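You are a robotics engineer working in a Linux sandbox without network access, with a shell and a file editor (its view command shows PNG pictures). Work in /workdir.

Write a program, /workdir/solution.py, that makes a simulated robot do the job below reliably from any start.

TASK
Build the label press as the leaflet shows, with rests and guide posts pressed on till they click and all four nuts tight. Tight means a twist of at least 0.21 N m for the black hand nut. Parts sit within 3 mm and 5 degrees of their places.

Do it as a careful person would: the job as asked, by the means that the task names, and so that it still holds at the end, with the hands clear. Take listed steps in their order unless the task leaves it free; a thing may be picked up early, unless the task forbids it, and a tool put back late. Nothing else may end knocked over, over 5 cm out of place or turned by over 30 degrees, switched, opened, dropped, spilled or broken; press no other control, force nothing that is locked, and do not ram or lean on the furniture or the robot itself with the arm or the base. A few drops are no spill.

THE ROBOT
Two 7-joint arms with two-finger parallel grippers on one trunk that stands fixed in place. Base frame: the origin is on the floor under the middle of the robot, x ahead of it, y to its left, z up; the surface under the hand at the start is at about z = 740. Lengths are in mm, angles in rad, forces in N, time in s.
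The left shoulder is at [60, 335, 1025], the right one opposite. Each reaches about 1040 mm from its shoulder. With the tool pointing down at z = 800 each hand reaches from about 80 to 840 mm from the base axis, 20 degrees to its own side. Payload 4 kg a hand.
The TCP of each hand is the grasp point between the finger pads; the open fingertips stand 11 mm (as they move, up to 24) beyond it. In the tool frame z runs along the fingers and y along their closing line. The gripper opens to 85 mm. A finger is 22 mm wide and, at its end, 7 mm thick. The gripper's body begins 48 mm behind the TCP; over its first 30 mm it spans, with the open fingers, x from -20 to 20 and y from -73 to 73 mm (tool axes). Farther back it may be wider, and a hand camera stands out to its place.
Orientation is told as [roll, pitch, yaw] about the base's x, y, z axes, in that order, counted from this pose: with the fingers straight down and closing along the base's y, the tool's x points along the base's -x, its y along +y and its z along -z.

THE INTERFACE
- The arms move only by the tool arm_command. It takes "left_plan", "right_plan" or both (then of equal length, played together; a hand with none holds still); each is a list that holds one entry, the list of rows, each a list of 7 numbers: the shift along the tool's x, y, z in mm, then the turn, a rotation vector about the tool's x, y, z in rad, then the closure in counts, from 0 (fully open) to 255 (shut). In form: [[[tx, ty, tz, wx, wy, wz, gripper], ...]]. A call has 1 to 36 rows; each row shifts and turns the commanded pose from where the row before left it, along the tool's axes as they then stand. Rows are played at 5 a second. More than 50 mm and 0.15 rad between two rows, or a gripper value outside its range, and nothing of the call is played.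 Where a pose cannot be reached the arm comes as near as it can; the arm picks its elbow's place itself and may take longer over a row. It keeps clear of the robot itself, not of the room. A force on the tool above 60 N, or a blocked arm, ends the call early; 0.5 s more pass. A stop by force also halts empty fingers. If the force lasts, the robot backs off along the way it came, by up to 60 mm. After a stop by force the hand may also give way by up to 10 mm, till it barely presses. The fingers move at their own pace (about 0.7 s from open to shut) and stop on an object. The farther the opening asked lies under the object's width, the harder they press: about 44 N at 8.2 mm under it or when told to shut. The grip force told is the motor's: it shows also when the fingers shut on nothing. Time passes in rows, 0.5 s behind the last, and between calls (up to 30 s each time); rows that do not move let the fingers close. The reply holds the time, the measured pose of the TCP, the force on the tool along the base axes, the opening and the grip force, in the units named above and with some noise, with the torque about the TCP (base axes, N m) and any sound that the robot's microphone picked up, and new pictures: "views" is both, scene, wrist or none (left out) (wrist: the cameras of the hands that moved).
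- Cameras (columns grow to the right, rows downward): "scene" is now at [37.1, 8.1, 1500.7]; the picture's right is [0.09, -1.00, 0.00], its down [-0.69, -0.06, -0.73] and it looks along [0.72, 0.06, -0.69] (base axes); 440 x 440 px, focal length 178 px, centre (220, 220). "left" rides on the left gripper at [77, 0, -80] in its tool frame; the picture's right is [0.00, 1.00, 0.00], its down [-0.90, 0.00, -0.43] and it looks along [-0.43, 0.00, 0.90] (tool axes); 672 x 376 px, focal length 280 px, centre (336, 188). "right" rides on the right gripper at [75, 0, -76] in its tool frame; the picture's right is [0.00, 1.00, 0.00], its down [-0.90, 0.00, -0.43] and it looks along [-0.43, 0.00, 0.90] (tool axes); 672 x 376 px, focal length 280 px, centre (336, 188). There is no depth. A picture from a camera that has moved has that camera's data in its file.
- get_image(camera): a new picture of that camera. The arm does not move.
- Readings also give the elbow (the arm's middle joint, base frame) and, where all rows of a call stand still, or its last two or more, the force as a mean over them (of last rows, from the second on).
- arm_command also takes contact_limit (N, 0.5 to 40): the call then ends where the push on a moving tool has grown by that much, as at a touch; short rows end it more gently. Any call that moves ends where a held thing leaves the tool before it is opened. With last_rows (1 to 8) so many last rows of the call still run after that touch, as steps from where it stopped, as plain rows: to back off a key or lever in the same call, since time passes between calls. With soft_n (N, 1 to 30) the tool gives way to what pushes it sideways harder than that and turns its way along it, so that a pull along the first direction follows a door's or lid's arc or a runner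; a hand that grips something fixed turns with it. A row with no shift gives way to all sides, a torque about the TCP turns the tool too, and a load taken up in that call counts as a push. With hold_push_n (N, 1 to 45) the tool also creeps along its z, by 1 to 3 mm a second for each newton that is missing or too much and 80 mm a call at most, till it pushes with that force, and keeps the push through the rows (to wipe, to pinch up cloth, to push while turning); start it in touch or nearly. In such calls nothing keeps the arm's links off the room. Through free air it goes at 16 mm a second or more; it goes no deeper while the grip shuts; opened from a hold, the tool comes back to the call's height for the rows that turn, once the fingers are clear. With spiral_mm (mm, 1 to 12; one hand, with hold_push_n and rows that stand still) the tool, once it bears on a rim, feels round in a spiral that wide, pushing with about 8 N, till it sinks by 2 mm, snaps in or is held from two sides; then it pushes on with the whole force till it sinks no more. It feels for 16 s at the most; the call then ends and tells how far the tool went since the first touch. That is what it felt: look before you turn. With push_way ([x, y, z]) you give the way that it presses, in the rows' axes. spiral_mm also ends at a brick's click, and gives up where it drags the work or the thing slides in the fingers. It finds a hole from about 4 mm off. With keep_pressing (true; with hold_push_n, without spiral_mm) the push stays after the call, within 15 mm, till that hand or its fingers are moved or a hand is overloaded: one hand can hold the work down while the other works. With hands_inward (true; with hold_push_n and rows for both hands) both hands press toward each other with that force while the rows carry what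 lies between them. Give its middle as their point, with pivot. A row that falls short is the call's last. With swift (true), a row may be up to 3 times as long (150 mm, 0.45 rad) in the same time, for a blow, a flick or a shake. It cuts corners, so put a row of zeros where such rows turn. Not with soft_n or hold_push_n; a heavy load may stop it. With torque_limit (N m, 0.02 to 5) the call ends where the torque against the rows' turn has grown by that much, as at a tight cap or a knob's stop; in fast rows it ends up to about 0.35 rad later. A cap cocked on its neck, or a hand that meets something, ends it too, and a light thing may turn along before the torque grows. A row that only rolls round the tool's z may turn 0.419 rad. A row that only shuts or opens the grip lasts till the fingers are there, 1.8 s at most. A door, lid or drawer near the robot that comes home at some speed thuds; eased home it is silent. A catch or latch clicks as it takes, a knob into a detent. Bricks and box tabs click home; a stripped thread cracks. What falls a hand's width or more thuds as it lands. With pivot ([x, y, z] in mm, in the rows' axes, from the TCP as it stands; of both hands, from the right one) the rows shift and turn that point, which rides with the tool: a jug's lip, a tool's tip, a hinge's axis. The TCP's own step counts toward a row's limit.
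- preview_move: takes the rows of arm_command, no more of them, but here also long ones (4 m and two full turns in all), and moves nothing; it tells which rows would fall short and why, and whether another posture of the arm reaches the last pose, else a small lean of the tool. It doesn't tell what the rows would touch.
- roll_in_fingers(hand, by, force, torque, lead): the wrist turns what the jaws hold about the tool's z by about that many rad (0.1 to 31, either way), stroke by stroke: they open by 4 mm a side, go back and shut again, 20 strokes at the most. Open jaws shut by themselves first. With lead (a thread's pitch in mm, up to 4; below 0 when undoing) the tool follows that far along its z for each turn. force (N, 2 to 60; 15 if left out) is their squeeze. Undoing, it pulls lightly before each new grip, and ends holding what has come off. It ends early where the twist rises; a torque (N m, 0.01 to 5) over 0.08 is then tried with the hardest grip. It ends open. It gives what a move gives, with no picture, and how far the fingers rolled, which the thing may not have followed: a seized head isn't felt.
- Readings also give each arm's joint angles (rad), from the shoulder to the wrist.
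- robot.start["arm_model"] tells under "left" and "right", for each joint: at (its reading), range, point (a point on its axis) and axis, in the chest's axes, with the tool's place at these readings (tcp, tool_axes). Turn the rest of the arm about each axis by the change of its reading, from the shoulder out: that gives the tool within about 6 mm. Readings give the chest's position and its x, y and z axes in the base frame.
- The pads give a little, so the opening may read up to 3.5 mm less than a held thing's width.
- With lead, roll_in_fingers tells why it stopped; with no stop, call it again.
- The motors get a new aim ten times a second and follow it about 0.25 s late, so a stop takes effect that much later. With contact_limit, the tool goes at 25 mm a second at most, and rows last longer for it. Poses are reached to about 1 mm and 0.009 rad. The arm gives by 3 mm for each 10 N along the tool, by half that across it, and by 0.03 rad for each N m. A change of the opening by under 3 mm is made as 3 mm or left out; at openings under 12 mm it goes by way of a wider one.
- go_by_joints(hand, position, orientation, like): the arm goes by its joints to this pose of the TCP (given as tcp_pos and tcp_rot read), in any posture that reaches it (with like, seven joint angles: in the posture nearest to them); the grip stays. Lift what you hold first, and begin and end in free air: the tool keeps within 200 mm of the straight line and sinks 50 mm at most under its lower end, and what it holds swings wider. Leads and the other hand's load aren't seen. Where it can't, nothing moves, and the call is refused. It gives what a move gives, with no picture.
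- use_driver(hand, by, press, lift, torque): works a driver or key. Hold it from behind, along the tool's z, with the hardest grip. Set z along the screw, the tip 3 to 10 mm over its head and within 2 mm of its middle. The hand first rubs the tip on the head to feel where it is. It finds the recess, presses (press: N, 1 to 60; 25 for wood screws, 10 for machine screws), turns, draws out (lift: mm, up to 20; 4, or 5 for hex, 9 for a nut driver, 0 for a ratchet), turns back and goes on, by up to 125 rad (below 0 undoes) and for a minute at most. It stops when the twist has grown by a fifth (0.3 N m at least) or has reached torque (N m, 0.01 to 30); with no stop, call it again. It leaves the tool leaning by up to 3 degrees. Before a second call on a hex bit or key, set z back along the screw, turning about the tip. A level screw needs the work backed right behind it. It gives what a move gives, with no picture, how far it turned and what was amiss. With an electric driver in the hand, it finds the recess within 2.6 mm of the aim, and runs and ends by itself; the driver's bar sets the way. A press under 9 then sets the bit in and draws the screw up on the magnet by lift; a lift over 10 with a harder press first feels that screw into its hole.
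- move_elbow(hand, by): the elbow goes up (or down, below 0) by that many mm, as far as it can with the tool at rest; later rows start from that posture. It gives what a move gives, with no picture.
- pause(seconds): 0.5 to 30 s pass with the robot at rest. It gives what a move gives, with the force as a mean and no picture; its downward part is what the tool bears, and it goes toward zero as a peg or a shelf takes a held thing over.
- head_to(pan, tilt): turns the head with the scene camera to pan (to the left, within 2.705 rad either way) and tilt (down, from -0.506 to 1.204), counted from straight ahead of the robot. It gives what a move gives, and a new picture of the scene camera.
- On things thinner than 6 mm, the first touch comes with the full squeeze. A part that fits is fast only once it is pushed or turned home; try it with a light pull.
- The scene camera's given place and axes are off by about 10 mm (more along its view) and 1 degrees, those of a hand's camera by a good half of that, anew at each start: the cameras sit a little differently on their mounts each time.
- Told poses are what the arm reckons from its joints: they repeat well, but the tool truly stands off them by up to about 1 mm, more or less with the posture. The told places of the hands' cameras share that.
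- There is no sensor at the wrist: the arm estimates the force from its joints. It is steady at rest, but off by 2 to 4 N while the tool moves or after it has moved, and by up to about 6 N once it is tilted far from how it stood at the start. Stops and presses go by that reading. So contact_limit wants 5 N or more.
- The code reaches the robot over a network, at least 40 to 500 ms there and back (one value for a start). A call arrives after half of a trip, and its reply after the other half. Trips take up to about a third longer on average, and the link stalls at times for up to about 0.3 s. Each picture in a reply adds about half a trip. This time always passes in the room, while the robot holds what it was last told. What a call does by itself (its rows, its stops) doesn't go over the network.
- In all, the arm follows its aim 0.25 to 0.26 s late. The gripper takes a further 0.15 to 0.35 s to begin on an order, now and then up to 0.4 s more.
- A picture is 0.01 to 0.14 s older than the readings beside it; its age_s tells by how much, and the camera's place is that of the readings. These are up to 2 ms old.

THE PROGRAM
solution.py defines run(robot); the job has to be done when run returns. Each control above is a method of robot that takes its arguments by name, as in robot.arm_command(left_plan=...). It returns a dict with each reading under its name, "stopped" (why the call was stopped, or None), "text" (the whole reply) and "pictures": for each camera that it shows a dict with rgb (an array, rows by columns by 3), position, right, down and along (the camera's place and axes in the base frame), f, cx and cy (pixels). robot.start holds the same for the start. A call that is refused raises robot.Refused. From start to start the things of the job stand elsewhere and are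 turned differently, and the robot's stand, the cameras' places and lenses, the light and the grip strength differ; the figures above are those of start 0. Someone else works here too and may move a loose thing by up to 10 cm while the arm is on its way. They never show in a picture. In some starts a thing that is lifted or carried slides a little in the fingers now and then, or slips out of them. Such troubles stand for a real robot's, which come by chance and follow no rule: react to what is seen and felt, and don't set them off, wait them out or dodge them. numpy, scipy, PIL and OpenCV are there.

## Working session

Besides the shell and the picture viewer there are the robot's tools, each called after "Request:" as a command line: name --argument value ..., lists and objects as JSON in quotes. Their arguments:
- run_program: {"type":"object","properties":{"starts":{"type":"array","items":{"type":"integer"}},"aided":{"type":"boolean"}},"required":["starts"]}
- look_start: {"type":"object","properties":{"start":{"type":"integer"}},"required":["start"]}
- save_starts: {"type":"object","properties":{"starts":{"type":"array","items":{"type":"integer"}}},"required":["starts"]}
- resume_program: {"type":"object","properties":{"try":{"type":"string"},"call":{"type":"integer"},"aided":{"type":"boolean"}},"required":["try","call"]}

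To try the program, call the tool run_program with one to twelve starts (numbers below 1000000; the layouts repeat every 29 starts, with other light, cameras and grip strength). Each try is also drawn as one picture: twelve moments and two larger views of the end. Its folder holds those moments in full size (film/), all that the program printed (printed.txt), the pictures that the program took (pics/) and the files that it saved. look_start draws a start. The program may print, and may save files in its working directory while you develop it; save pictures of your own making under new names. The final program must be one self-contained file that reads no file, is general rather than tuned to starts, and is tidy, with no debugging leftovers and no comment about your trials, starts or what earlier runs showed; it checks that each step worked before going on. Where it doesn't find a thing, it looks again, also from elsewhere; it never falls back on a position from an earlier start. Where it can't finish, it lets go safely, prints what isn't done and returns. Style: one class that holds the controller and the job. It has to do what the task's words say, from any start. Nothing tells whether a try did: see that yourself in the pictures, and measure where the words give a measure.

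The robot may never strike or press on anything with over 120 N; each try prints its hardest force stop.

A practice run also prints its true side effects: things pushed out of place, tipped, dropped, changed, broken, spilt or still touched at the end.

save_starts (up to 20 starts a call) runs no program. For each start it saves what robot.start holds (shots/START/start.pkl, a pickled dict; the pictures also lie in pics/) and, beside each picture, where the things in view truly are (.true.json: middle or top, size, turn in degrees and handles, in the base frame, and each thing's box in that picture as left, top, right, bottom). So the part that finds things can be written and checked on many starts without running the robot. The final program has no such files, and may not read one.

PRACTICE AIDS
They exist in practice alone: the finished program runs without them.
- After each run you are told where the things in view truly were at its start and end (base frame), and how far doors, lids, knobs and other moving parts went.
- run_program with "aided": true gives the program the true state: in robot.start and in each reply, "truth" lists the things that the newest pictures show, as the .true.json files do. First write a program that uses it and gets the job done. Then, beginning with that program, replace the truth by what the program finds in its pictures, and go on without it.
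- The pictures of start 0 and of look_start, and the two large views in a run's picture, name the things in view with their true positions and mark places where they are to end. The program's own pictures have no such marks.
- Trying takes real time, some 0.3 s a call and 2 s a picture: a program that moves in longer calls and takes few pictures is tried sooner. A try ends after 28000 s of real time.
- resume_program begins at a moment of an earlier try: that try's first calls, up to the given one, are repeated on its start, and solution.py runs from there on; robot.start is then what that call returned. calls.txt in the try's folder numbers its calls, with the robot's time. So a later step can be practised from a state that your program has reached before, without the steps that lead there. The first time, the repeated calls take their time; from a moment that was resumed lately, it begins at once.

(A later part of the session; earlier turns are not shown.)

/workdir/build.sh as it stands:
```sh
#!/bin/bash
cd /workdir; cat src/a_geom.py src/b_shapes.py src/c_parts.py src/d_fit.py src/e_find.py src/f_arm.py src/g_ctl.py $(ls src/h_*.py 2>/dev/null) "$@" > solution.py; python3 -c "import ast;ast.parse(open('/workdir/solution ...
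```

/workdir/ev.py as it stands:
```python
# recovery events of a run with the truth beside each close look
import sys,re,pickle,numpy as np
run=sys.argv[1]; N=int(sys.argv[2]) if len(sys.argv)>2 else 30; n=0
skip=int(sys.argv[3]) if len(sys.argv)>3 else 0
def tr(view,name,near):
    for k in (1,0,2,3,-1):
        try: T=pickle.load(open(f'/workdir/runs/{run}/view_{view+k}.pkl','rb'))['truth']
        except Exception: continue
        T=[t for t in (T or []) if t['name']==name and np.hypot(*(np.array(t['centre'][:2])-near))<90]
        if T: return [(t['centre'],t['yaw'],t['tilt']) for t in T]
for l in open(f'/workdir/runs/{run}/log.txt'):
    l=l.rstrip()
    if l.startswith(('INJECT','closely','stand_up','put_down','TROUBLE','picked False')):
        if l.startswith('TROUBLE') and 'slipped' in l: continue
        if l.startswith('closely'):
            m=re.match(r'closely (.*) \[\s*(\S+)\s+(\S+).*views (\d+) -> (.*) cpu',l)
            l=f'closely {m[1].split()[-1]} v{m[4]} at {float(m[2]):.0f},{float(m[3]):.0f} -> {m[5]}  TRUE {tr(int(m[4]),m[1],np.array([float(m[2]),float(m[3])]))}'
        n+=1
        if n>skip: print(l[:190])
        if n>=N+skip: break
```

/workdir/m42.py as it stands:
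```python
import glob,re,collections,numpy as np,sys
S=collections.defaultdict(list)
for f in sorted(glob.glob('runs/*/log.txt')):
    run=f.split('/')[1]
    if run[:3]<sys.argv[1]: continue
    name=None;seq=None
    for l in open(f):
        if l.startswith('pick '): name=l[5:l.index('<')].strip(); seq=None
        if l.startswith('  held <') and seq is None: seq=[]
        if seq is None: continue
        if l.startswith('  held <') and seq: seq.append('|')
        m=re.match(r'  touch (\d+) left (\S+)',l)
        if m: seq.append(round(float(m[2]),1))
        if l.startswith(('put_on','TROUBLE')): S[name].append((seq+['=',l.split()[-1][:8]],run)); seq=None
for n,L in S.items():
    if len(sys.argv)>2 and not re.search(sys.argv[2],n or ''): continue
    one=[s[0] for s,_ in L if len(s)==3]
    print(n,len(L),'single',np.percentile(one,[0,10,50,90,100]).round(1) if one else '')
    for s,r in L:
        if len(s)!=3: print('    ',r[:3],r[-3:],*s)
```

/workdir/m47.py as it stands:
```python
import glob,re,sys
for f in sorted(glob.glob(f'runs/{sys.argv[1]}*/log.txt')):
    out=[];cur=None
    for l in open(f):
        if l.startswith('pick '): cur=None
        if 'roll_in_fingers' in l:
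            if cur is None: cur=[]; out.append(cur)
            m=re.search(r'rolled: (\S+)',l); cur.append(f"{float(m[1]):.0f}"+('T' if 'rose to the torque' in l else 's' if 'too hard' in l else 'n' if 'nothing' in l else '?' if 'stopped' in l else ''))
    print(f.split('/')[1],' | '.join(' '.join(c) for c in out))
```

View /workdir/v/a.png

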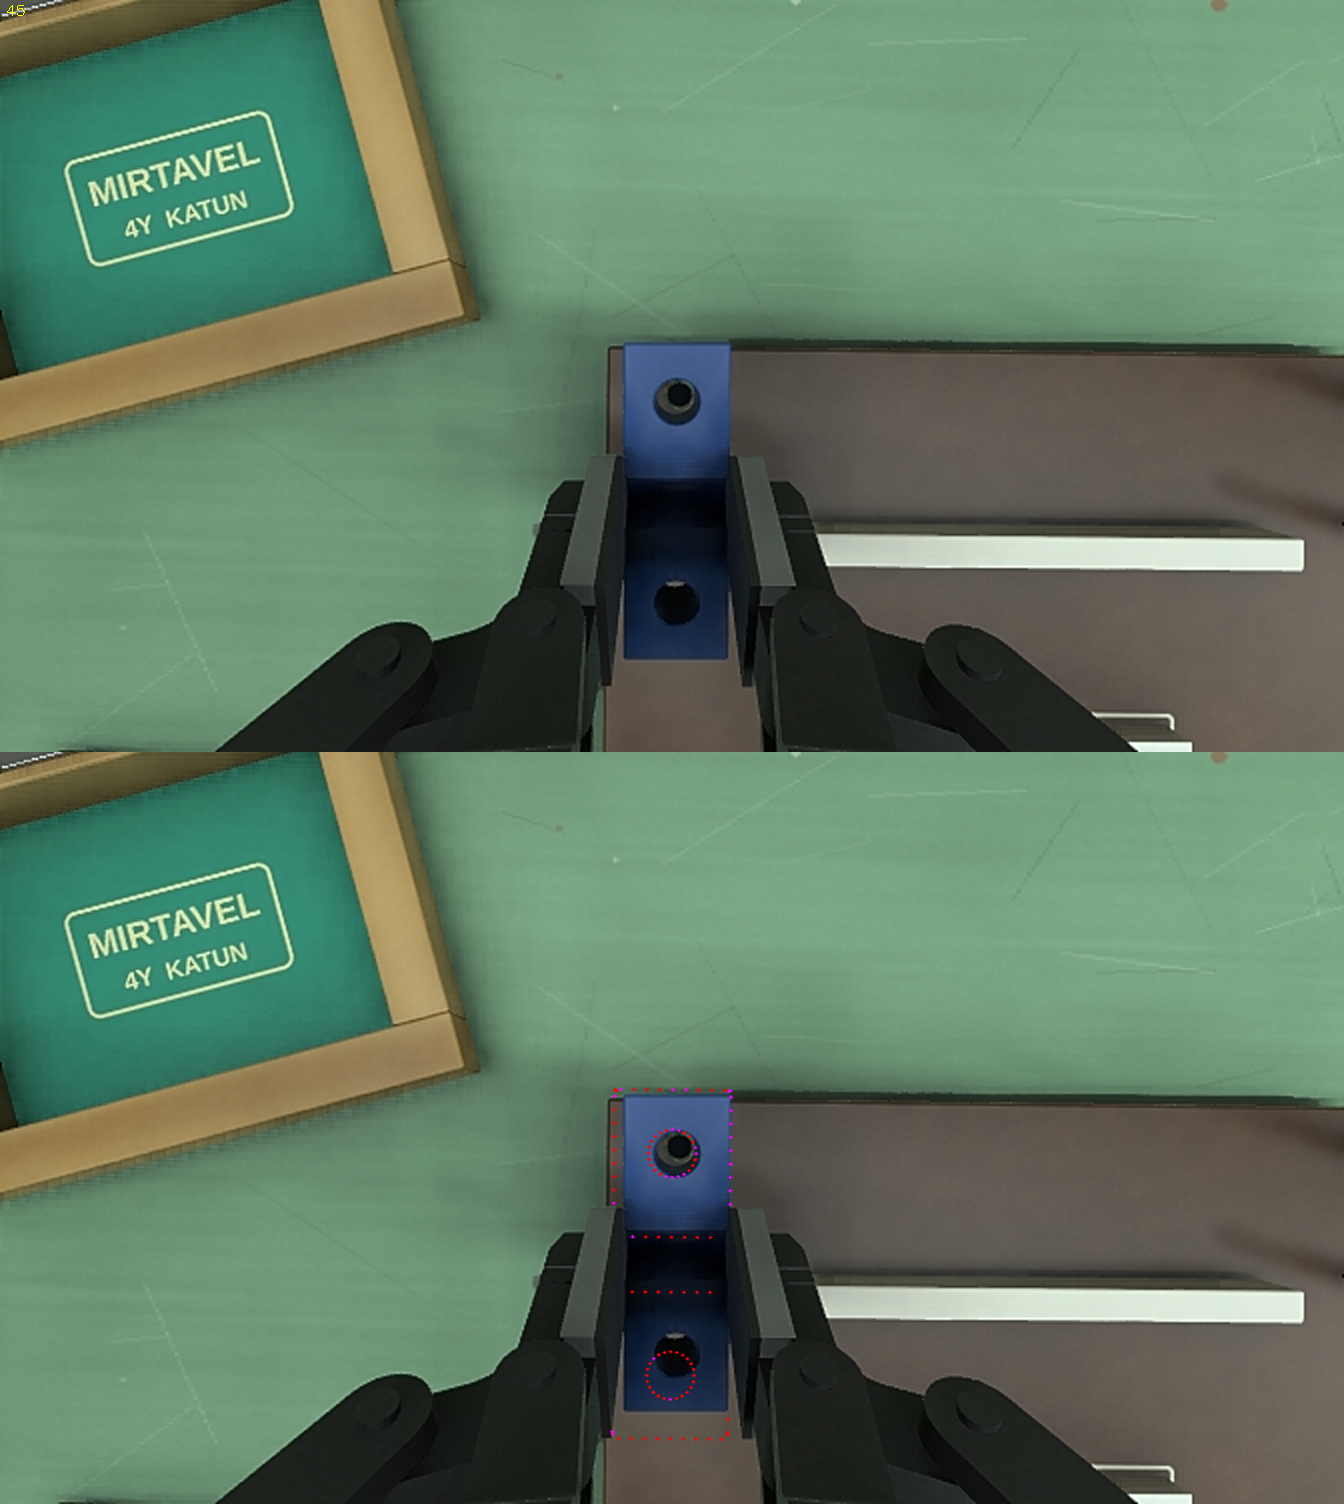

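```bash
cd /workdir && python3 m47.py 035 2>&1 | cut -c1-200 | head -70; cat runs/035_*/log.txt | grep -o "heard:[^.]*" | sed 's/[0-9]\+/N/g' | sort | uniq -c | sort -rn | head
```

```text
035_start154 16 15 7T 0T | 16 15 7T 0T | 16 15 7T 0T | 15 15 8T 0T
035_start155 16 15 7T 0T | 15 15 8T 0T | 15 15 8T 0T | 15 15 8T 0T
035_start156 15 15 7T 0T | 16 15 7T 1T | 16 15 7T 0T | 15 15 8T 0T
035_start157 16 15 12 9 12 0T 0T | 16 15 7T 10T | 15 15 9T 12 9T | 15 15 12 9 8T 0T
035_start158 16 15 7T 0T | 15 15 8T 0T | 16 15 7T 0T | 15 15 8T 0T
035_start159 16 15 7T 0T | 15 15 8T 0T | 16 15 7T 0T | 15 15 8T 0T
035_start160 16 15 7T 0T | 16 15 7T 3T | 16 15 7T 0T | 16 15 7T 3T
035_start161 16 15 8T 3T | 16 15 7T 3T | 15 15 7s 7 4T 7T | 15 15 8T 3T
035_start162 16 15 7T 0T | 16 15 7T 3T | 16 15 7T 3T | 15 15 8T 0T
035_start163 15 15 7T 6T | 16 15 7T 0T | 16 15 7T 0T | 16 15 8T 0T
035_start164 15 15 9T 4T | 16 15 7T 6T | 15 15 8T 0T | 15 15 8T 7T
035_start165 15 15 8T 0T | 16 15 7T 0T | 15 15 7T 0T | 15 15 8T 0T
     28 heard: snap
     16 heard: snap stopped in row N (left hand): the force on the tool changed by as much as was asked; the commanded pose now lies on the row's line, as far along as the tool got
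      4 heard: snap stopped in row N (right hand): the force on the tool changed by as much as was asked; the commanded pose now lies on the row's line, as far along as the tool got
      1 heard: thud stopped in row N (right hand): the held thing left the tool; the commanded pose is now the measured one
```

```bash
cd /workdir && grep -h "roll_in_fingers" runs/035_start157/log.txt | cut -c1-520 | head -8; python3 m42.py 035 2>&1 | tail -30 | cut -c1-200
```

```text
  #235 600.6 r roll_in_fingers [ 715.9 -108.9  831.9] hd -154 err [ 0.2 -0.5 -3. ] [  -0.1    0.1 -170.3] F [-0.5, -0.8, -2.4] T [0.07, -0.07, -0.1] op 44.5/0.1 J [ 0.5  1.2  0.5  0.6 -0.5  1.4 -2.9] fingers rolled: 15.533 strokes: 6
  #239 668.7 r roll_in_fingers [ 715.8 -109.   828.3] hd -134 err [ 0.1 -0.6 -3.6] [  -0.1    0.5 -150. ] F [-1.3, -1.7, 0.5] T [0.21, -0.2, 0.03] op 44.5/0.1 J [ 0.4  1.1  0.3  0.6 -0.3  1.4 -2.6] fingers rolled: 15.184 strokes: 6
  #243 735.5 r roll_in_fingers [ 715.6 -108.7  830.7] hd -134 err [-0.1 -0.3 -1.2] [   0.3    0.3 -150.5] F [-0.1, 0.2, -0.5] T [-0.04, -0.03, 0.03] op 44.5/0.1 J [ 0.4  1.1  0.3  0.6 -0.3  1.4 -2.6] fingers rolled: 12.06 strokes: 7
  #247 809.4 r roll_in_fingers [ 715.7 -109.6  829.9] hd 41 err [-0.  -1.2 -2. ] [ 0.3 -0.1 24.5] F [-0.2, -1.9, -1.0] T [0.26, -0.05, -0.22] op 44.5/0.0 J [ 0.3  1.2 -0.2  0.6  0.2  1.4  0.3] fingers rolled: 9.006 strokes: 8
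  #251 883.9 r roll_in_fingers [ 715.6 -109.1  831.3] hd -153 err [-0.1 -0.7 -0.6] [   0.5    0.4 -169.5] F [-0.5, -0.2, -0.9] T [-0.04, -0.08, -0.2] op 44.8/0.1 J [ 0.4  1.1  0.4  0.6 -0.4  1.4 -2.9] fingers rolled: 12.409 strokes: 7
  #255 903.1 r roll_in_fingers [ 715.4 -109.7  831.6] hd 2 err [-0.3 -1.3 -0.3] [ -0.3   0.2 -13.8] F [-0.8, -2.4, -1.7] T [0.34, 0.05, -0.12] op 45.1/0.1 J [ 0.2  1.2 -0.7  0.6  0.6  1.5 -0.5] fingers rolled: 0.035 strokes: 2 stopped: the twist at the wrist rose to the torque asked for
  #259 919.5 r roll_in_fingers [ 715.7 -109.5  831.7] hd 2 err [-0.  -1.1 -0.2] [  0.    0.1 -14.2] F [0.6, -0.8, -0.5] T [0.02, 0.19, -0.05] op 45.1/0.0 J [ 0.2  1.2 -0.7  0.6  0.6  1.4 -0.5] fingers rolled: 0.035 strokes: 2 stopped: the twist at the wrist rose to the torque asked for
  #289 1049.1 l roll_in_fingers [711.7 114.8 830.4] hd 176 err [-0.4  0.5 -3.3] [   0.6   -0.8 -169.9] F [-2.2, -0.7, 0.8] T [0.03, -0.37, -0.36] op 44.8/0.0 J [ 0.2  1.2 -0.4  0.7  0.4  1.4  2.7] fingers rolled: 15.533 strokes: 6
white platen 12 single [2.2 2.7 3.5 4.3 5.1]
red rubber rest 24 single [2.2 3.1 3.7 4.3 4.7]
     035 161 7.4 3.1 = 0.08
white guide post 24 single [3.1 3.6 4.4 4.5 4.6]
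     035 154 14.4 2.6 = -0.41
     035 156 15.3 4.8 = 1.82
     035 159 15.1 4.4 = 1.44
     035 162 15.2 15.2 = 1.51
     035 163 15.1 4.3 = 1.30
     035 164 15.8 5.2 = 2.15
     035 164 15.8 5.6 = 2.61
     035 165 14.2 15.0 = 0.52
blue bearing block 25 single [1.3 1.7 2.3 3.1 3.6]
     035 159 47.0 2.1 = -0.85
     035 165 = be')
hinge bar 13 single [1.4 2.1 3.5 4.9 7.3]
     035 159 8.7 8.6 | 1.7 = -1.33
     035 165 11.3 10.4 | | 1.5 = -1.52
yellow bearing top 24 single [1.4 1.8 2.7 3.2 4.7]
black hand nut 48 single [1.2 1.9 2.6 3.6 4.4]
     035 157 4.7 4.5 = 6.42
     035 158 5.3 5.2 = 7.39
     035 159 4.7 4.7 = 6.82
     035 160 4.7 1.2 = 5.67
     035 162 5.5 5.2 = 7.22
     035 163 4.5 1.6 = 6.10
     035 165 4.6 2.2 = 6.67
printing screen 12 single [1.4 1.9 2.7 3.1 3.2]
brass strip 12 single [2.4 2.7 3.5 4.  5.7]
```

```bash
cd /workdir && cat m47.py; for r in 024 025 026 027 028 029 030 031 032 033; do python3 m47.py $r 2>/dev/null; done | cut -c1-170 | awk -F'|' '{print}' | grep -v "^$" | head -90
```

```text
import glob,re,sys
for f in sorted(glob.glob(f'runs/{sys.argv[1]}*/log.txt')):
    out=[];cur=None
    for l in open(f):
        if l.startswith('pick '): cur=None
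        if 'roll_in_fingers' in l:
            if cur is None: cur=[]; out.append(cur)
            m=re.search(r'rolled: (\S+)',l); cur.append(f"{float(m[1]):.0f}"+('T' if 'rose to the torque' in l else 's' if 'too hard' in l else 'n' if 'nothing' in l else '?' if 'stopped' in l else ''))
    print(f.split('/')[1],' | '.join(' '.join(c) for c in out))
024_start120 2 4
025_start120 3
026_start120 2
027_start120 2?
028_start120 2
029_start120 9 -9? 9 -9? 9 -9? 9 -9? 9 -9? 9 -9? 9 -9? 9 -9? 9 -9? 9 -9? 9 -9? 9 -9? 9 -9? 9 -9?
030_start126 
030_start127 
030_start128 
030_start129 15 15 7T 0T | 16 15 7T 0T | 16 15 7T 0T | 15 15 8T 0T
030_start130 
030_start131 15 15 7T 0T | 16 15 7T 0T | 16 15 7T 0T | 15 15 7T 0T
030_start132 15 15 8T 4T | 16 15 9T 3T | 16 15 7T 14T | 15 15 8T 6T
030_start133 15 15 7T 1T | 16 15 7T 0T | 16 15 7T 0T | 15 15 8T 0T
031_start134 15 15 7T 0T | 16 15 7T 0T | 16 15 7T 0T | 15 15 8T 0T
031_start135 15 15 9T 7T | 16 15 7T 5T | 16 15 11 10 3T 0T | 15 15 8T 3T
031_start136 
031_start137 15 15 8T 0T | 16 15 7T 0T
031_start138 15 15 8T 0T | 16 15 7T 0T | 16 15 7T 0T | 16 15 8T 0T
031_start139 15 15 8T 2T | 16 15 7T 0T | 16 15 7T 3T | 15 15 8T 0T
031_start140 16 15 7T 9T | 16 15 7T 3T | 16 15 7T 0T | 16 15 7T 1T
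031_start141 16 15 7T 0T | 16 15 7T 0T | 16 15 7T 0T | 15 15 8T 0T
032_start136 
033_start142 15 15 7T 0T | 16 15 11 7T 3T | 16 15 7T 0T | 15 15 8T 1T
033_start143 15 15 11 9T 3T | 16 15 11T 5 10 0T | 15 15 8T 6 5T | 15 15 8T 3T
033_start144 16 15 7T 5s 10 8T | 15 15 7T 3T | 15 15 8T 3T | 16 15 7T 5T
033_start145 15 15 8T 0T | 16 15 7T 0T | 15 15 8T 0T | 15 15 8T 0T
033_start146 16 15 7T 0T | 15 15 7T 0T | 16 15 7T 0T | 15 15 8T 0T
033_start147 15 15 7T 0T | 15 15 7T 0T | 15 15 8T 0T | 15 15 8T 0T
033_start148 0n 0n 5s 0n 0n 3s 0n 1s 1s 0n 0n 0n 0n 0n 0n 0n 0n 0n 0n 0n | 15 15 7T 0T | 15 15 8T 0T | 15 15 8T 0T | 15 15 8T 0T
033_start149 15 12 10T 0T | 16 15 7T 0T | 16 15 7T 0T | 15 15 8T 3T
033_start150 15 15 7T 0T | 16 15 7T 0T | 16 15 7T 0T | 15 15 8T 0T
033_start151 15 15 8T 0T | 16 15 7T 0T | 16 15 7T 0T | 15 15 8T 0T
033_start152 15 15 8T 3T | 16 15 7T 7T | 16 15 7T 6T | 15 15 7s 0T 2T
033_start153 15 15 7T 4T | 16 15 8T 3T | 16 15 7T 6T | 15 15 8T 7T
```

Request:
run_program --starts '[166,167,168,169,170,171,172,173,174,175,176,177]'

```text
start 166: the program ran to its end; ended at 1825 s after 485 calls; force stops 0; side effects: none; picture: runs/036_start166/film.png
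truly, at the start (base frame, mm): press board middle [749.0, -17.0, 776.0], turned -85.0 degrees; white platen middle [606.0, 238.0, 745.0], turned -103.0 degrees; hinge bar middle [889.0, -317.0, 759.0], turned -110.0 degrees; printing screen middle [784.0, 262.0, 750.0], turned -79.0 degrees; brass strip middle [565.0, -28.0, 745.0], turned -99.0 degrees; blue bearing block middle [761.0, -213.0, 750.0], turned -71.0 degrees; yellow bearing top middle [749.0, -316.0, 747.0], turned -102.0 degrees; blue bearing block middle [714.0, -271.0, 750.0], turned -90.0 degrees; yellow bearing top middle [752.0, -411.0, 747.0], turned -59.0 degrees; red rubber rest middle [587.0, 337.0, 746.0], turned -69.0 degrees; white guide post middle [564.0, 77.0, 755.0], turned -114.0 degrees; white guide post middle [589.0, -138.0, 755.0], turned -86.0 degrees; black hand nut middle [650.0, -195.0, 748.0], turned -89.0 degrees; black hand nut middle [563.0, -181.0, 748.0], turned -94.0 degrees; black hand nut middle [592.0, -249.0, 748.0], turned -103.0 degrees; black hand nut middle [601.0, -416.0, 748.0], turned -70.0 degrees
truly, at the end (base frame, mm): press board middle [749.0, -18.0, 776.0], turned -85.0 degrees; hinge bar middle [820.0, -12.0, 799.0], turned -85.0 degrees; printing screen middle [737.0, -18.0, 788.0], turned -85.0 degrees; brass strip middle [816.0, -12.0, 801.0], turned -85.0 degrees; blue bearing block middle [824.0, 100.0, 776.0], turned -85.0 degrees; yellow bearing top middle [823.0, 100.0, 793.0], turned -85.0 degrees; blue bearing block middle [842.0, -122.0, 776.0], turned -85.0 degrees; yellow bearing top middle [842.0, -122.0, 793.0], turned -85.0 degrees; white guide post middle [670.0, 81.0, 781.0], turned -129.0 degrees; white guide post middle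 [688.0, -130.0, 781.0], turned -81.0 degrees; black hand nut middle [864.0, -121.0, 808.0], turned -117.0 degrees; black hand nut middle [845.0, 102.0, 808.0], turned -87.0 degrees; black hand nut middle [820.0, -67.0, 814.0], turned -114.0 degrees; black hand nut middle [810.0, 43.0, 814.0], turned -44.0 degrees
TROUBLE step 8 RuntimeError('the hinge bar slipped out of the fingers')
The press is built.
calls 485 t 1824.90

start 167: the program ran to its end; ended at 1830 s after 457 calls; force stops 0; side effects: none; picture: runs/036_start167/film.png
truly, at the start (base frame, mm): press board middle [767.0, 20.0, 776.0], turned -95.0 degrees; white platen middle [583.0, 250.0, 745.0], turned -96.0 degrees; hinge bar middle [875.0, -343.0, 759.0], turned -78.0 degrees; printing screen middle [778.0, 332.0, 750.0], turned -82.0 degrees; brass strip middle [589.0, -20.0, 745.0], turned -96.0 degrees; blue bearing block middle [773.0, -164.0, 750.0], turned -82.0 degrees; yellow bearing top middle [728.0, -296.0, 747.0], turned -105.0 degrees; blue bearing block middle [751.0, -214.0, 750.0], turned -96.0 degrees; yellow bearing top middle [761.0, -377.0, 747.0], turned -89.0 degrees; red rubber rest middle [628.0, 332.0, 746.0], turned -68.0 degrees; red rubber rest middle [557.0, 413.0, 746.0], turned -76.0 degrees; white guide post middle [609.0, 147.0, 755.0], turned -88.0 degrees; white guide post middle [685.0, -243.0, 755.0], turned -113.0 degrees; black hand nut middle [652.0, -189.0, 748.0], turned -56.0 degrees; black hand nut middle [590.0, -232.0, 748.0], turned -98.0 degrees; black hand nut middle [610.0, -344.0, 748.0], turned -60.0 degrees
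truly, at the end (base frame, mm): press board middle [763.0, 20.0, 776.0], turned -95.0 degrees; hinge bar middle [835.0, 14.0, 799.0], turned -95.0 degrees; printing screen middle [752.0, 22.0, 788.0], turned -95.0 degrees; brass strip middle [830.0, 14.0, 801.0], turned -96.0 degrees; blue bearing block middle [858.0, 124.0, 776.0], turned -95.0 degrees; yellow bearing top middle [837.0, -100.0, 793.0], turned -95.0 degrees; blue bearing block middle [838.0, -100.0, 776.0], turned -95.0 degrees; yellow bearing top middle [857.0, 124.0, 793.0], turned -95.0 degrees; white guide post middle [703.0, 131.0, 781.0], turned -95.0 degrees; white guide post middle [684.0, -79.0, 781.0], turned -104.0 degrees; black hand nut middle [879.0, 122.0, 808.0], turned -70.0 degrees; black hand nut middle [825.0, -41.0, 814.0], turned -118.0 degrees; black hand nut middle [859.0, -101.0, 808.0], turned -80.0 degrees; black hand nut middle [835.0, 69.0, 814.0], turned -24.0 degrees
The press is built.
calls 457 t 1829.40

start 168: the program ran to its end; ended at 1695 s after 447 calls; force stops 0; side effects: none; picture: runs/036_start168/film.png
truly, at the start (base frame, mm): press board middle [741.0, 20.0, 776.0], turned -85.0 degrees; white platen middle [587.0, 252.0, 745.0], turned -75.0 degrees; hinge bar middle [893.0, -270.0, 759.0], turned -69.0 degrees; printing screen middle [773.0, 293.0, 750.0], turned -92.0 degrees; brass strip middle [563.0, -4.0, 745.0], turned -75.0 degrees; blue bearing block middle [765.0, -164.0, 750.0], turned -117.0 degrees; yellow bearing top middle [724.0, -335.0, 747.0], turned -89.0 degrees; blue bearing block middle [715.0, -258.0, 750.0], turned -82.0 degrees; yellow bearing top middle [754.0, -425.0, 747.0], turned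 -77.0 degrees; red rubber rest middle [630.0, 338.0, 746.0], turned -94.0 degrees; red rubber rest middle [696.0, 443.0, 746.0], turned -90.0 degrees; white guide post middle [554.0, 108.0, 755.0], turned -66.0 degrees; white guide post middle [601.0, -152.0, 755.0], turned -56.0 degrees; black hand nut middle [646.0, -216.0, 748.0], turned -88.0 degrees; black hand nut middle [635.0, -285.0, 748.0], turned -103.0 degrees; black hand nut middle [553.0, -255.0, 748.0], turned -95.0 degrees
truly, at the end (base frame, mm): press board middle [738.0, 19.0, 776.0], turned -85.0 degrees; hinge bar middle [809.0, 26.0, 799.0], turned -85.0 degrees; printing screen middle [726.0, 19.0, 788.0], turned -85.0 degrees; brass strip middle [805.0, 26.0, 801.0], turned -85.0 degrees; blue bearing block middle [831.0, -85.0, 776.0], turned -85.0 degrees; yellow bearing top middle [813.0, 138.0, 793.0], turned -85.0 degrees; blue bearing block middle [813.0, 139.0, 776.0], turned -85.0 degrees; yellow bearing top middle [831.0, -85.0, 793.0], turned -85.0 degrees; white guide post middle [659.0, 119.0, 781.0], turned -76.0 degrees; white guide post middle [677.0, -92.0, 781.0], turned -54.0 degrees; black hand nut middle [853.0, -84.0, 808.0], turned -121.0 degrees; black hand nut middle [800.0, 81.0, 814.0], turned -104.0 degrees; black hand nut middle [834.0, 140.0, 808.0], turned -99.0 degrees; black hand nut middle [808.0, -29.0, 814.0], turned -110.0 degrees
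The press is built.
calls 447 t 1695.10

start 169: the program ran to its end; ended at 1793 s after 428 calls; force stops 0; side effects: none; picture: runs/036_start169/film.png
truly, at the start (base frame, mm): press board middle [808.0, 6.0, 776.0], turned -81.0 degrees; white platen middle [599.0, 237.0, 745.0], turned -121.0 degrees; hinge bar middle [856.0, -289.0, 759.0], turned -107.0 degrees; printing screen middle [790.0, 317.0, 750.0], turned -86.0 degrees; brass strip middle [642.0, 33.0, 745.0], turned -91.0 degrees; blue bearing block middle [734.0, -207.0, 750.0], turned -105.0 degrees; yellow bearing top middle [738.0, -335.0, 747.0], turned -91.0 degrees; blue bearing block middle [746.0, -268.0, 750.0], turned -85.0 degrees; yellow bearing top middle [737.0, -386.0, 747.0], turned -99.0 degrees; red rubber rest middle [562.0, 346.0, 746.0], turned -100.0 degrees; red rubber rest middle [631.0, 336.0, 746.0], turned -65.0 degrees; white guide post middle [588.0, 85.0, 755.0], turned -97.0 degrees; white guide post middle [580.0, -56.0, 755.0], turned -60.0 degrees; black hand nut middle [666.0, -196.0, 748.0], turned -94.0 degrees; black hand nut middle [667.0, -285.0, 748.0], turned -65.0 degrees; black hand nut middle [555.0, -219.0, 748.0], turned -122.0 degrees
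truly, at the end (base frame, mm): press board middle [807.0, 5.0, 776.0], turned -80.0 degrees; hinge bar middle [878.0, 16.0, 799.0], turned -80.0 degrees; printing screen middle [796.0, 3.0, 788.0], turned -80.0 degrees; brass strip middle [874.0, 16.0, 801.0], turned -80.0 degrees; blue bearing block middle [910.0, -91.0, 776.0], turned -80.0 degrees; yellow bearing top middle [872.0, 130.0, 793.0], turned -80.0 degrees; blue bearing block middle [872.0, 131.0, 776.0], turned -80.0 degrees; yellow bearing top middle [910.0, -90.0, 793.0], turned -80.0 degrees; white guide post middle [720.0, 97.0, 781.0], turned -92.0 degrees; white guide post middle [756.0, -111.0, 781.0], turned -66.0 degrees; black hand nut middle [892.0, 133.0, 808.0], turned -70.0 degrees; black hand nut middle [883.0, -39.0, 814.0], turned -54.0 degrees; black hand nut middle [930.0, -87.0, 808.0], turned -141.0 degrees; black hand nut middle [864.0, 70.0, 814.0], turned -122.0 degrees
The press is built.
calls 428 t 1793.10

start 170: the program ran to its end; ended at 1780 s after 453 calls; force stops 0; side effects: none; picture: runs/036_start170/film.png
truly, at the start (base frame, mm): press board middle [775.0, 17.0, 776.0], turned -82.0 degrees; white platen middle [582.0, 257.0, 745.0], turned -86.0 degrees; hinge bar middle [862.0, -282.0, 759.0], turned -108.0 degrees; printing screen middle [793.0, 289.0, 750.0], turned -97.0 degrees; brass strip middle [583.0, -8.0, 745.0], turned -109.0 degrees; blue bearing block middle [750.0, -216.0, 750.0], turned -83.0 degrees; yellow bearing top middle [746.0, -340.0, 747.0], turned -87.0 degrees; blue bearing block middle [718.0, -269.0, 750.0], turned -76.0 degrees; yellow bearing top middle [751.0, -408.0, 747.0], turned -81.0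 degrees; red rubber rest middle [586.0, 347.0, 746.0], turned -65.0 degrees; red rubber rest middle [675.0, 446.0, 746.0], turned -51.0 degrees; white guide post middle [579.0, 102.0, 755.0], turned -85.0 degrees; white guide post middle [590.0, -122.0, 755.0], turned -111.0 degrees; black hand nut middle [668.0, -199.0, 748.0], turned -69.0 degrees; black hand nut middle [614.0, -226.0, 748.0], turned -95.0 degrees; black hand nut middle [664.0, -319.0, 748.0], turned -96.0 degrees
truly, at the end (base frame, mm): press board middle [773.0, 16.0, 776.0], turned -81.0 degrees; hinge bar middle [844.0, 27.0, 799.0], turned -81.0 degrees; printing screen middle [762.0, 14.0, 788.0], turned -81.0 degrees; brass strip middle [840.0, 26.0, 801.0], turned -81.0 degrees; blue bearing block middle [874.0, -81.0, 776.0], turned -81.0 degrees; yellow bearing top middle [839.0, 140.0, 793.0], turned -81.0 degrees; blue bearing block middle [840.0, 140.0, 776.0], turned -81.0 degrees; yellow bearing top middle [874.0, -82.0, 793.0], turned -80.0 degrees; white guide post middle [720.0, -99.0, 781.0], turned -110.0 degrees; white guide post middle [688.0, 110.0, 781.0], turned -91.0 degrees; black hand nut middle [861.0, 143.0, 808.0], turned -63.0 degrees; black hand nut middle [831.0, 81.0, 814.0], turned -99.0 degrees; black hand nut middle [895.0, -78.0, 808.0], turned -97.0 degrees; black hand nut middle [847.0, -28.0, 814.0], turned -105.0 degrees
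TROUBLE step 6 RuntimeError('the brass strip slipped out of the fingers')
The press is built.
calls 453 t 1780.20

start 171: the program ran to its end; ended at 1644 s after 447 calls; force stops 0; side effects: none; picture: runs/036_start171/film.png
truly, at the start (base frame, mm): press board middle [786.0, -28.0, 776.0], turned -90.0 degrees; white platen middle [577.0, 215.0, 745.0], turned -101.0 degrees; hinge bar middle [836.0, -335.0, 759.0], turned -99.0 degrees; printing screen middle [772.0, 262.0, 750.0], turned -92.0 degrees; brass strip middle [625.0, 57.0, 745.0], turned -88.0 degrees; blue bearing block middle [739.0, -193.0, 750.0], turned -87.0 degrees; yellow bearing top middle [729.0, -331.0, 747.0], turned -101.0 degrees; blue bearing block middle [715.0, -273.0, 750.0], turned -83.0 degrees; yellow bearing top middle [721.0, -404.0, 747.0], turned -67.0 degrees; red rubber rest middle [591.0, 336.0, 746.0], turned -123.0 degrees; red rubber rest middle [650.0, 430.0, 746.0], turned -102.0 degrees; white guide post middle [576.0, 107.0, 755.0], turned -75.0 degrees; white guide post middle [574.0, -20.0, 755.0], turned -101.0 degrees; black hand nut middle [613.0, -197.0, 748.0], turned -83.0 degrees; black hand nut middle [625.0, -250.0, 748.0], turned -77.0 degrees; black hand nut middle [549.0, -250.0, 748.0], turned -68.0 degrees
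truly, at the end (base frame, mm): press board middle [785.0, -28.0, 776.0], turned -89.0 degrees; hinge bar middle [858.0, -26.0, 799.0], turned -89.0 degrees; printing screen middle [775.0, -28.0, 788.0], turned -89.0 degrees; brass strip middle [854.0, -25.0, 801.0], turned -89.0 degrees; blue bearing block middle [873.0, -138.0, 776.0], turned -89.0 degrees; yellow bearing top middle [868.0, 87.0, 793.0], turned -89.0 degrees; blue bearing block middle [869.0, 87.0, 776.0], turned -89.0 degrees; yellow bearing top middle [873.0, -137.0, 793.0], turned -89.0 degrees; white guide post middle [718.0, -135.0, 781.0], turned -105.0 degrees; white guide post middle [713.0, 76.0, 781.0], turned -105.0 degrees; black hand nut middle [894.0, -138.0, 808.0], turned -112.0 degrees; black hand nut middle [889.0, 86.0, 808.0], turned -77.0 degrees; black hand nut middle [852.0, 29.0, 814.0], turned -81.0 degrees; black hand nut middle [854.0, -81.0, 814.0], turned -50.0 degrees
TROUBLE step 10 RuntimeError('the yellow bearing top slipped out of the fingers')
The press is built.
calls 447 t 1643.80

start 172: the program ran to its end; ended at 1973 s after 546 calls; force stops 0; side effects: none; picture: runs/036_start172/film.png
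truly, at the start (base frame, mm): press board middle [799.0, 24.0, 776.0], turned -92.0 degrees; white platen middle [580.0, 227.0, 745.0], turned -77.0 degrees; hinge bar middle [885.0, -329.0, 759.0], turned -95.0 degrees; printing screen middle [780.0, 322.0, 750.0], turned -95.0 degrees; brass strip middle [569.0, 6.0, 745.0], turned -103.0 degrees; blue bearing block middle [771.0, -151.0, 750.0], turned -97.0 degrees; yellow bearing top middle [767.0, -315.0, 747.0], turned -113.0 degrees; blue bearing block middle [753.0, -233.0, 750.0], turned -59.0 degrees; yellow bearing top middle [719.0, -371.0, 747.0], turned -103.0 degrees; red rubber rest middle [644.0, 251.0, 746.0], turned -98.0 degrees; red rubber rest middle [611.0, 419.0, 746.0], turned -68.0 degrees; white guide post middle [635.0, 27.0, 755.0], turned -107.0 degrees; white guide post middle [690.0, -244.0, 755.0], turned -123.0 degrees; black hand nut middle [566.0, -189.0, 748.0], turned -99.0 degrees; black hand nut middle [682.0, -169.0, 748.0], turned -87.0 degrees; black hand nut middle [618.0, -211.0, 748.0], turned -77.0 degrees
truly, at the end (base frame, mm): press board middle [798.0, 23.0, 776.0], turned -92.0 degrees; hinge bar middle [870.0, 23.0, 799.0], turned -92.0 degrees; printing screen middle [787.0, 25.0, 788.0], turned -92.0 degrees; brass strip middle [866.0, 22.0, 801.0], turned -92.0 degrees; blue bearing block middle [879.0, -91.0, 776.0], turned -92.0 degrees; yellow bearing top middle [879.0, -91.0, 793.0], turned -92.0 degrees; blue bearing block middle [887.0, 133.0, 776.0], turned -92.0 degrees; yellow bearing top middle [887.0, 133.0, 793.0], turned -92.0 degrees; white guide post middle [732.0, 131.0, 781.0], turned -82.0 degrees; white guide post middle [725.0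, -80.0, 781.0], turned -107.0 degrees; black hand nut middle [900.0, -92.0, 808.0], turned -129.0 degrees; black hand nut middle [908.0, 132.0, 808.0], turned -106.0 degrees; black hand nut middle [863.0, -32.0, 814.0], turned -94.0 degrees; black hand nut middle [867.0, 78.0, 814.0], turned -89.0 degrees
TROUBLE step 4 RuntimeError('the white guide post slipped out of the fingers')
TROUBLE step 6 RuntimeError('the blue bearing block slipped out of the fingers')
The press is built.
calls 546 t 1972.80

start 173: the program ran to its end; ended at 1740 s after 491 calls; force stops 0; side effects: none; picture: runs/036_start173/film.png
truly, at the start (base frame, mm): press board middle [797.0, -9.0, 776.0], turned -89.0 degrees; white platen middle [596.0, 246.0, 745.0], turned -101.0 degrees; hinge bar middle [825.0, -310.0, 759.0], turned -89.0 degrees; printing screen middle [784.0, 253.0, 750.0], turned -97.0 degrees; brass strip middle [552.0, 4.0, 745.0], turned -79.0 degrees; blue bearing block middle [730.0, -214.0, 750.0], turned -101.0 degrees; yellow bearing top middle [720.0, -334.0, 747.0], turned -83.0 degrees; blue bearing block middle [746.0, -267.0, 750.0], turned -76.0 degrees; yellow bearing top middle [714.0, -410.0, 747.0], turned -86.0 degrees; red rubber rest middle [690.0, 401.0, 746.0], turned -65.0 degrees; red rubber rest middle [650.0, 389.0, 746.0], turned -94.0 degrees; white guide post middle [542.0, 109.0, 755.0], turned -89.0 degrees; white guide post middle [591.0, -140.0, 755.0], turned -57.0 degrees; black hand nut middle [571.0, -191.0, 748.0], turned -85.0 degrees; black hand nut middle [625.0, -190.0, 748.0], turned -85.0 degrees; black hand nut middle [577.0, -301.0, 748.0], turned -52.0 degrees
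truly, at the end (base frame, mm): press board middle [795.0, -8.0, 776.0], turned -88.0 degrees; hinge bar middle [866.0, -7.0, 799.0], turned -88.0 degrees; printing screen middle [783.0, -9.0, 788.0], turned -89.0 degrees; brass strip middle [862.0, -6.0, 801.0], turned -89.0 degrees; blue bearing block middle [883.0, -117.0, 776.0], turned -88.0 degrees; yellow bearing top middle [876.0, 105.0, 793.0], turned -88.0 degrees; blue bearing block middle [876.0, 106.0, 776.0], turned -88.0 degrees; yellow bearing top middle [883.0, -117.0, 793.0], turned -88.0 degrees; white guide post middle [722.0, 95.0, 781.0], turned -88.0 degrees; white guide post middle [728.0, -116.0, 781.0], turned -41.0 degrees; black hand nut middle [863.0, -62.0, 814.0], turned -102.0 degrees; black hand nut middle [898.0, 107.0, 808.0], turned -87.0 degrees; black hand nut middle [860.0, 48.0, 814.0], turned -69.0 degrees; black hand nut middle [904.0, -117.0, 808.0], turned -87.0 degrees
The press is built.
calls 491 t 1739.90

start 174: the program ran to its end; ended at 1757 s after 436 calls; force stops 0; side effects: none; picture: runs/036_start174/film.png
truly, at the start (base frame, mm): press board middle [798.0, -9.0, 776.0], turned -87.0 degrees; white platen middle [570.0, 260.0, 745.0], turned -80.0 degrees; hinge bar middle [847.0, -337.0, 759.0], turned -88.0 degrees; printing screen middle [776.0, 325.0, 750.0], turned -88.0 degrees; brass strip middle [595.0, -4.0, 745.0], turned -66.0 degrees; blue bearing block middle [738.0, -208.0, 750.0], turned -88.0 degrees; yellow bearing top middle [764.0, -330.0, 747.0], turned -100.0 degrees; blue bearing block middle [751.0, -278.0, 750.0], turned -84.0 degrees; yellow bearing top middle [715.0, -399.0, 747.0], turned -83.0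 degrees; red rubber rest middle [568.0, 344.0, 746.0], turned -73.0 degrees; red rubber rest middle [618.0, 365.0, 746.0], turned -102.0 degrees; white guide post middle [591.0, 153.0, 755.0], turned -108.0 degrees; white guide post middle [552.0, -130.0, 755.0], turned -68.0 degrees; black hand nut middle [606.0, -203.0, 748.0], turned -77.0 degrees; black hand nut middle [677.0, -271.0, 748.0], turned -92.0 degrees; black hand nut middle [685.0, -327.0, 748.0], turned -108.0 degrees
truly, at the end (base frame, mm): press board middle [797.0, -8.0, 776.0], turned -87.0 degrees; hinge bar middle [868.0, -4.0, 799.0], turned -87.0 degrees; printing screen middle [784.0, -9.0, 788.0], turned -87.0 degrees; brass strip middle [863.0, -5.0, 801.0], turned -87.0 degrees; blue bearing block middle [887.0, -116.0, 776.0], turned -87.0 degrees; yellow bearing top middle [875.0, 108.0, 793.0], turned -87.0 degrees; blue bearing block middle [875.0, 108.0, 776.0], turned -87.0 degrees; yellow bearing top middle [887.0, -116.0, 793.0], turned -87.0 degrees; white guide post middle [721.0, 94.0, 781.0], turned -120.0 degrees; white guide post middle [732.0, -117.0, 781.0], turned -80.0 degrees; black hand nut middle [897.0, 109.0, 808.0], turned -75.0 degrees; black hand nut middle [860.0, 51.0, 814.0], turned -91.0 degrees; black hand nut middle [908.0, -114.0, 808.0], turned -122.0 degrees; black hand nut middle [866.0, -59.0, 814.0], turned -55.0 degrees
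The press is built.
calls 436 t 1756.60

start 175: the program ran to its end; ended at 1675 s after 473 calls; force stops 0; side effects: none; picture: runs/036_start175/film.png
truly, at the start (base frame, mm): press board middle [766.0, 15.0, 776.0], turned -79.0 degrees; white platen middle [635.0, 258.0, 745.0], turned -80.0 degrees; hinge bar middle [864.0, -340.0, 759.0], turned -78.0 degrees; printing screen middle [797.0, 315.0, 750.0], turned -82.0 degrees; brass strip middle [574.0, 20.0, 745.0], turned -85.0 degrees; blue bearing block middle [719.0, -213.0, 750.0], turned -81.0 degrees; yellow bearing top middle [752.0, -328.0, 747.0], turned -84.0 degrees; blue bearing block middle [722.0, -272.0, 750.0], turned -83.0 degrees; yellow bearing top middle [726.0, -409.0, 747.0], turned -109.0 degrees; red rubber rest middle [655.0, 341.0, 746.0], turned -89.0 degrees; red rubber rest middle [568.0, 356.0, 746.0], turned -110.0 degrees; white guide post middle [569.0, 123.0, 755.0], turned -96.0 degrees; white guide post middle [549.0, -84.0, 755.0], turned -78.0 degrees; black hand nut middle [588.0, -212.0, 748.0], turned -76.0 degrees; black hand nut middle [648.0, -278.0, 748.0], turned -105.0 degrees; black hand nut middle [625.0, -332.0, 748.0], turned -121.0 degrees
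truly, at the end (base frame, mm): press board middle [764.0, 15.0, 776.0], turned -78.0 degrees; hinge bar middle [835.0, 28.0, 799.0], turned -78.0 degrees; printing screen middle [753.0, 12.0, 788.0], turned -78.0 degrees; brass strip middle [830.0, 28.0, 801.0], turned -78.0 degrees; blue bearing block middle [825.0, 141.0, 776.0], turned -78.0 degrees; yellow bearing top middle [825.0, 141.0, 793.0], turned -78.0 degrees; blue bearing block middle [870.0, -78.0, 776.0], turned -79.0 degrees; yellow bearing top middle [870.0, -78.0, 793.0], turned -78.0 degrees; white guide post middle [717.0, -103.0, 781.0], turned -130.0 degrees; white guide post middle [674.0, 104.0, 781.0], turned -64.0 degrees; black hand nut middle [890.0, -74.0, 808.0], turned -77.0 degrees; black hand nut middle [841.0, -26.0, 814.0], turned -91.0 degrees; black hand nut middle [846.0, 145.0, 808.0], turned -120.0 degrees; black hand nut middle [819.0, 81.0, 814.0], turned -94.0 degrees
TROUBLE step 9 RuntimeError('the yellow bearing top slipped out of the fingers')
TROUBLE step 11 RuntimeError('the black hand nut slipped out of the fingers')
The press is built.
calls 473 t 1674.50

start 176: the program ran to its end; ended at 1652 s after 417 calls; force stops 0; side effects: none; picture: runs/036_start176/film.png
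truly, at the start (base frame, mm): press board middle [773.0, 13.0, 776.0], turned -99.0 degrees; white platen middle [625.0, 247.0, 745.0], turned -88.0 degrees; hinge bar middle [848.0, -317.0, 759.0], turned -94.0 degrees; printing screen middle [796.0, 305.0, 750.0], turned -98.0 degrees; brass strip middle [563.0, -3.0, 745.0], turned -106.0 degrees; blue bearing block middle [723.0, -197.0, 750.0], turned -109.0 degrees; yellow bearing top middle [765.0, -323.0, 747.0], turned -109.0 degrees; blue bearing block middle [753.0, -258.0, 750.0], turned -70.0 degrees; yellow bearing top middle [745.0, -415.0, 747.0], turned -95.0 degrees; red rubber rest middle [651.0, 356.0, 746.0], turned -100.0 degrees; red rubber rest middle [591.0, 419.0, 746.0], turned -55.0 degrees; white guide post middle [597.0, 157.0, 755.0], turned -126.0 degrees; white guide post middle [602.0, -107.0, 755.0], turned -101.0 degrees; black hand nut middle [611.0, -178.0, 748.0], turned -93.0 degrees; black hand nut middle [666.0, -252.0, 748.0], turned -106.0 degrees; black hand nut middle [633.0, -325.0, 748.0], turned -69.0 degrees
truly, at the end (base frame, mm): press board middle [771.0, 14.0, 776.0], turned -98.0 degrees; hinge bar middle [842.0, 4.0, 799.0], turned -98.0 degrees; printing screen middle [760.0, 15.0, 788.0], turned -98.0 degrees; brass strip middle [837.0, 4.0, 801.0], turned -98.0 degrees; blue bearing block middle [840.0, -109.0, 776.0], turned -98.0 degrees; yellow bearing top middle [839.0, -109.0, 793.0], turned -98.0 degrees; blue bearing block middle [871.0, 112.0, 776.0], turned -98.0 degrees; yellow bearing top middle [871.0, 112.0, 793.0], turned -98.0 degrees; white guide post middle [716.0, 129.0, 781.0], turned -131.0 degrees; white guide post middle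 [686.0, -80.0, 781.0], turned -111.0 degrees; black hand nut middle [891.0, 110.0, 808.0], turned -101.0 degrees; black hand nut middle [845.0, 59.0, 814.0], turned -132.0 degrees; black hand nut middle [860.0, -112.0, 808.0], turned -94.0 degrees; black hand nut middle [830.0, -50.0, 814.0], turned -64.0 degrees
The press is built.
calls 417 t 1652.00

start 177: the program ran to its end; ended at 1639 s after 444 calls; force stops 0; side effects: none; picture: runs/036_start177/film.png
truly, at the start (base frame, mm): press board middle [741.0, 32.0, 776.0], turned -86.0 degrees; white platen middle [568.0, 248.0, 745.0], turned -98.0 degrees; hinge bar middle [895.0, -302.0, 759.0], turned -73.0 degrees; printing screen middle [784.0, 323.0, 750.0], turned -101.0 degrees; brass strip middle [552.0, -21.0, 745.0], turned -92.0 degrees; blue bearing block middle [756.0, -205.0, 750.0], turned -115.0 degrees; yellow bearing top middle [718.0, -328.0, 747.0], turned -95.0 degrees; blue bearing block middle [751.0, -276.0, 750.0], turned -102.0 degrees; yellow bearing top middle [735.0, -394.0, 747.0], turned -120.0 degrees; red rubber rest middle [633.0, 361.0, 746.0], turned -65.0 degrees; red rubber rest middle [542.0, 372.0, 746.0], turned -77.0 degrees; white guide post middle [554.0, 112.0, 755.0], turned -72.0 degrees; white guide post middle [544.0, -163.0, 755.0], turned -61.0 degrees; black hand nut middle [665.0, -156.0, 748.0], turned -92.0 degrees; black hand nut middle [648.0, -245.0, 748.0], turned -106.0 degrees; black hand nut middle [559.0, -248.0, 748.0], turned -97.0 degrees
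truly, at the end (base frame, mm): press board middle [739.0, 33.0, 776.0], turned -87.0 degrees; hinge bar middle [810.0, 37.0, 799.0], turned -86.0 degrees; printing screen middle [727.0, 32.0, 788.0], turned -87.0 degrees; brass strip middle [806.0, 37.0, 801.0], turned -87.0 degrees; blue bearing block middle [830.0, -74.0, 776.0], turned -87.0 degrees; yellow bearing top middle [816.0, 150.0, 793.0], turned -86.0 degrees; blue bearing block middle [817.0, 151.0, 776.0], turned -86.0 degrees; yellow bearing top middle [830.0, -74.0, 793.0], turned -87.0 degrees; white guide post middle [663.0, 135.0, 781.0], turned -86.0 degrees; white guide post middle [675.0, -76.0, 781.0], turned -48.0 degrees; black hand nut middle [851.0, -72.0, 808.0], turned -120.0 degrees; black hand nut middle [838.0, 151.0, 808.0], turned -103.0 degrees; black hand nut middle [809.0, -18.0, 814.0], turned -107.0 degrees; black hand nut middle [802.0, 91.0, 814.0], turned -110.0 degrees
The press is built.
calls 444 t 1639.10
```

```bash
cd /workdir; cat t_slip.py; for s in 166 170 171 172 173 175; do echo == $s; python3 ev.py 036_start$s 200 | grep -v put_down | cut -c1-150 | head -20; done
```

```text
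import inspect as _insp
class Slippy(Dev):
    """lets go of the carried part at a random row"""
    P=0.45; rng=None; streak=0
    def call(self,control,**k):
        if self.reading['time_s']>5200 and not getattr(self,'late',0): self.late=1; raise ValueError('late')
        if self.rng is None: self.rng=np.random.default_rng(int(abs(self.reading['left_tcp_pos'][0]*977+self.reading['right_tcp_pos'][1]*131+SEED*7919)))
        fn=[f.function for f in _insp.stack(0)[1:5]]
        if self.held and 'bring' in fn and 'put_down' not in fn and control=='arm_command':
            if self.streak<1 and self.rng.random()<self.P:
                self.streak+=1
                h=self.held.hand; rows=[list(r) for r in k[h+'_plan'][0]]
                i=int(self.rng.integers(1,len(rows))); rows=rows[:i+3]
                for r in rows[i:]: r[6]=closure_for(self.held.width+10)
                self.note('INJECT',self.held.part.form.name,'row',i,'of',len(k[h+'_plan'][0]))
                super().call(control,**{h+'_plan':[rows]}); self.closure[h]=closure_for(self.held.width+10)
                return 'the held thing left the tool'
            self.streak=0
        return super().call(control,**k)
    def attempt(self,step):
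        seen=[]
        def guarded():
            try: step()
            except RuntimeError as e:
                if 'slipped' not in str(e) and str(e) in seen: raise KeyError(str(e))
                seen.append(str(e)); raise
        try: super().attempt(guarded)
        except (KeyError,RuntimeError) as e:
            self.say('GIVEN UP',e); self.clear_hands()
            raise
    def tighten(self,plan,tool):
        if FAST:
            self.held=None; self.call("roll_in_fingers",hand=plan.hand,by=4,lead=1.25,torque=0.3); self.aim[plan.hand]=self.tool(plan.hand); self.closure[plan.hand]=closure_for(self.opening(plan.hand))
            self.play({plan.hand:[raised(self.aim[plan.hand],z) for z in (10,40,70)]}); self.settle(plan.hand); self.travel(plan.hand,raised(tool,60)); return True
        return super().tighten(plan,tool)
SEED=0; FAST=False
def run(robot):
    dev(robot,cls=Slippy).go()
== 166
picked False
closely post v28 at 592,144 -> <596.0 150.6 740.0 | 0.0 0.0 -98.5>  TRUE None
closely bar v54 at 851,-216 -> <840.2 -249.7 740.9 | 0.3 0.9 -18.3>  TRUE None
picked False
== 170
closely strip v35 at 588,137 -> <582.9 115.3 740.0 | 0.0 0.0 -9.6>  TRUE None
== 171
closely top v55 at 699,-192 -> <709.7 -191.2 740.0 | 0.0 0.0 -176.1>  TRUE None
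== 172
closely post v38 at 746,-190 -> <724.8 -194.7 749.5 | -90.0 85.1 -76.6>  TRUE None
stand_up white guide post <724.8 -194.7 749.5 | -90.0 85.1 -76.6>
closely post v44 at 588,-456 -> <586.3 -447.7 749.5 | -90.0 -33.6 -170.2>  TRUE None
stand_up white guide post <586.3 -447.7 749.5 | -90.0 -33.6 -170.2>
closely post v50 at 612,-474 -> <611.8 -474.4 740.0 | 0.0 0.0 140.6>  TRUE None
closely block v64 at 752,-213 -> <750.9 -212.3 740.0 | -0.0 0.0 6.6>  TRUE None
== 173
picked False
closely post v23 at 650,-144 -> <647.6 -143.6 740.0 | 0.0 0.0 142.3>  TRUE None
picked False
== 175
closely top v51 at 753,-321 -> <752.4 -320.6 740.0 | 0.0 0.0 -167.4>  TRUE None
closely nut v66 at 676,-213 -> <675.7 -212.6 740.0 | 0.0 0.0 155.1>  TRUE None
```

```bash
cd /workdir && ./build.sh devwrap.py t_slip.py && tail -3 solution.py
```

```text
SEED=0; FAST=False
def run(robot):
    dev(robot,cls=Slippy).go()
```

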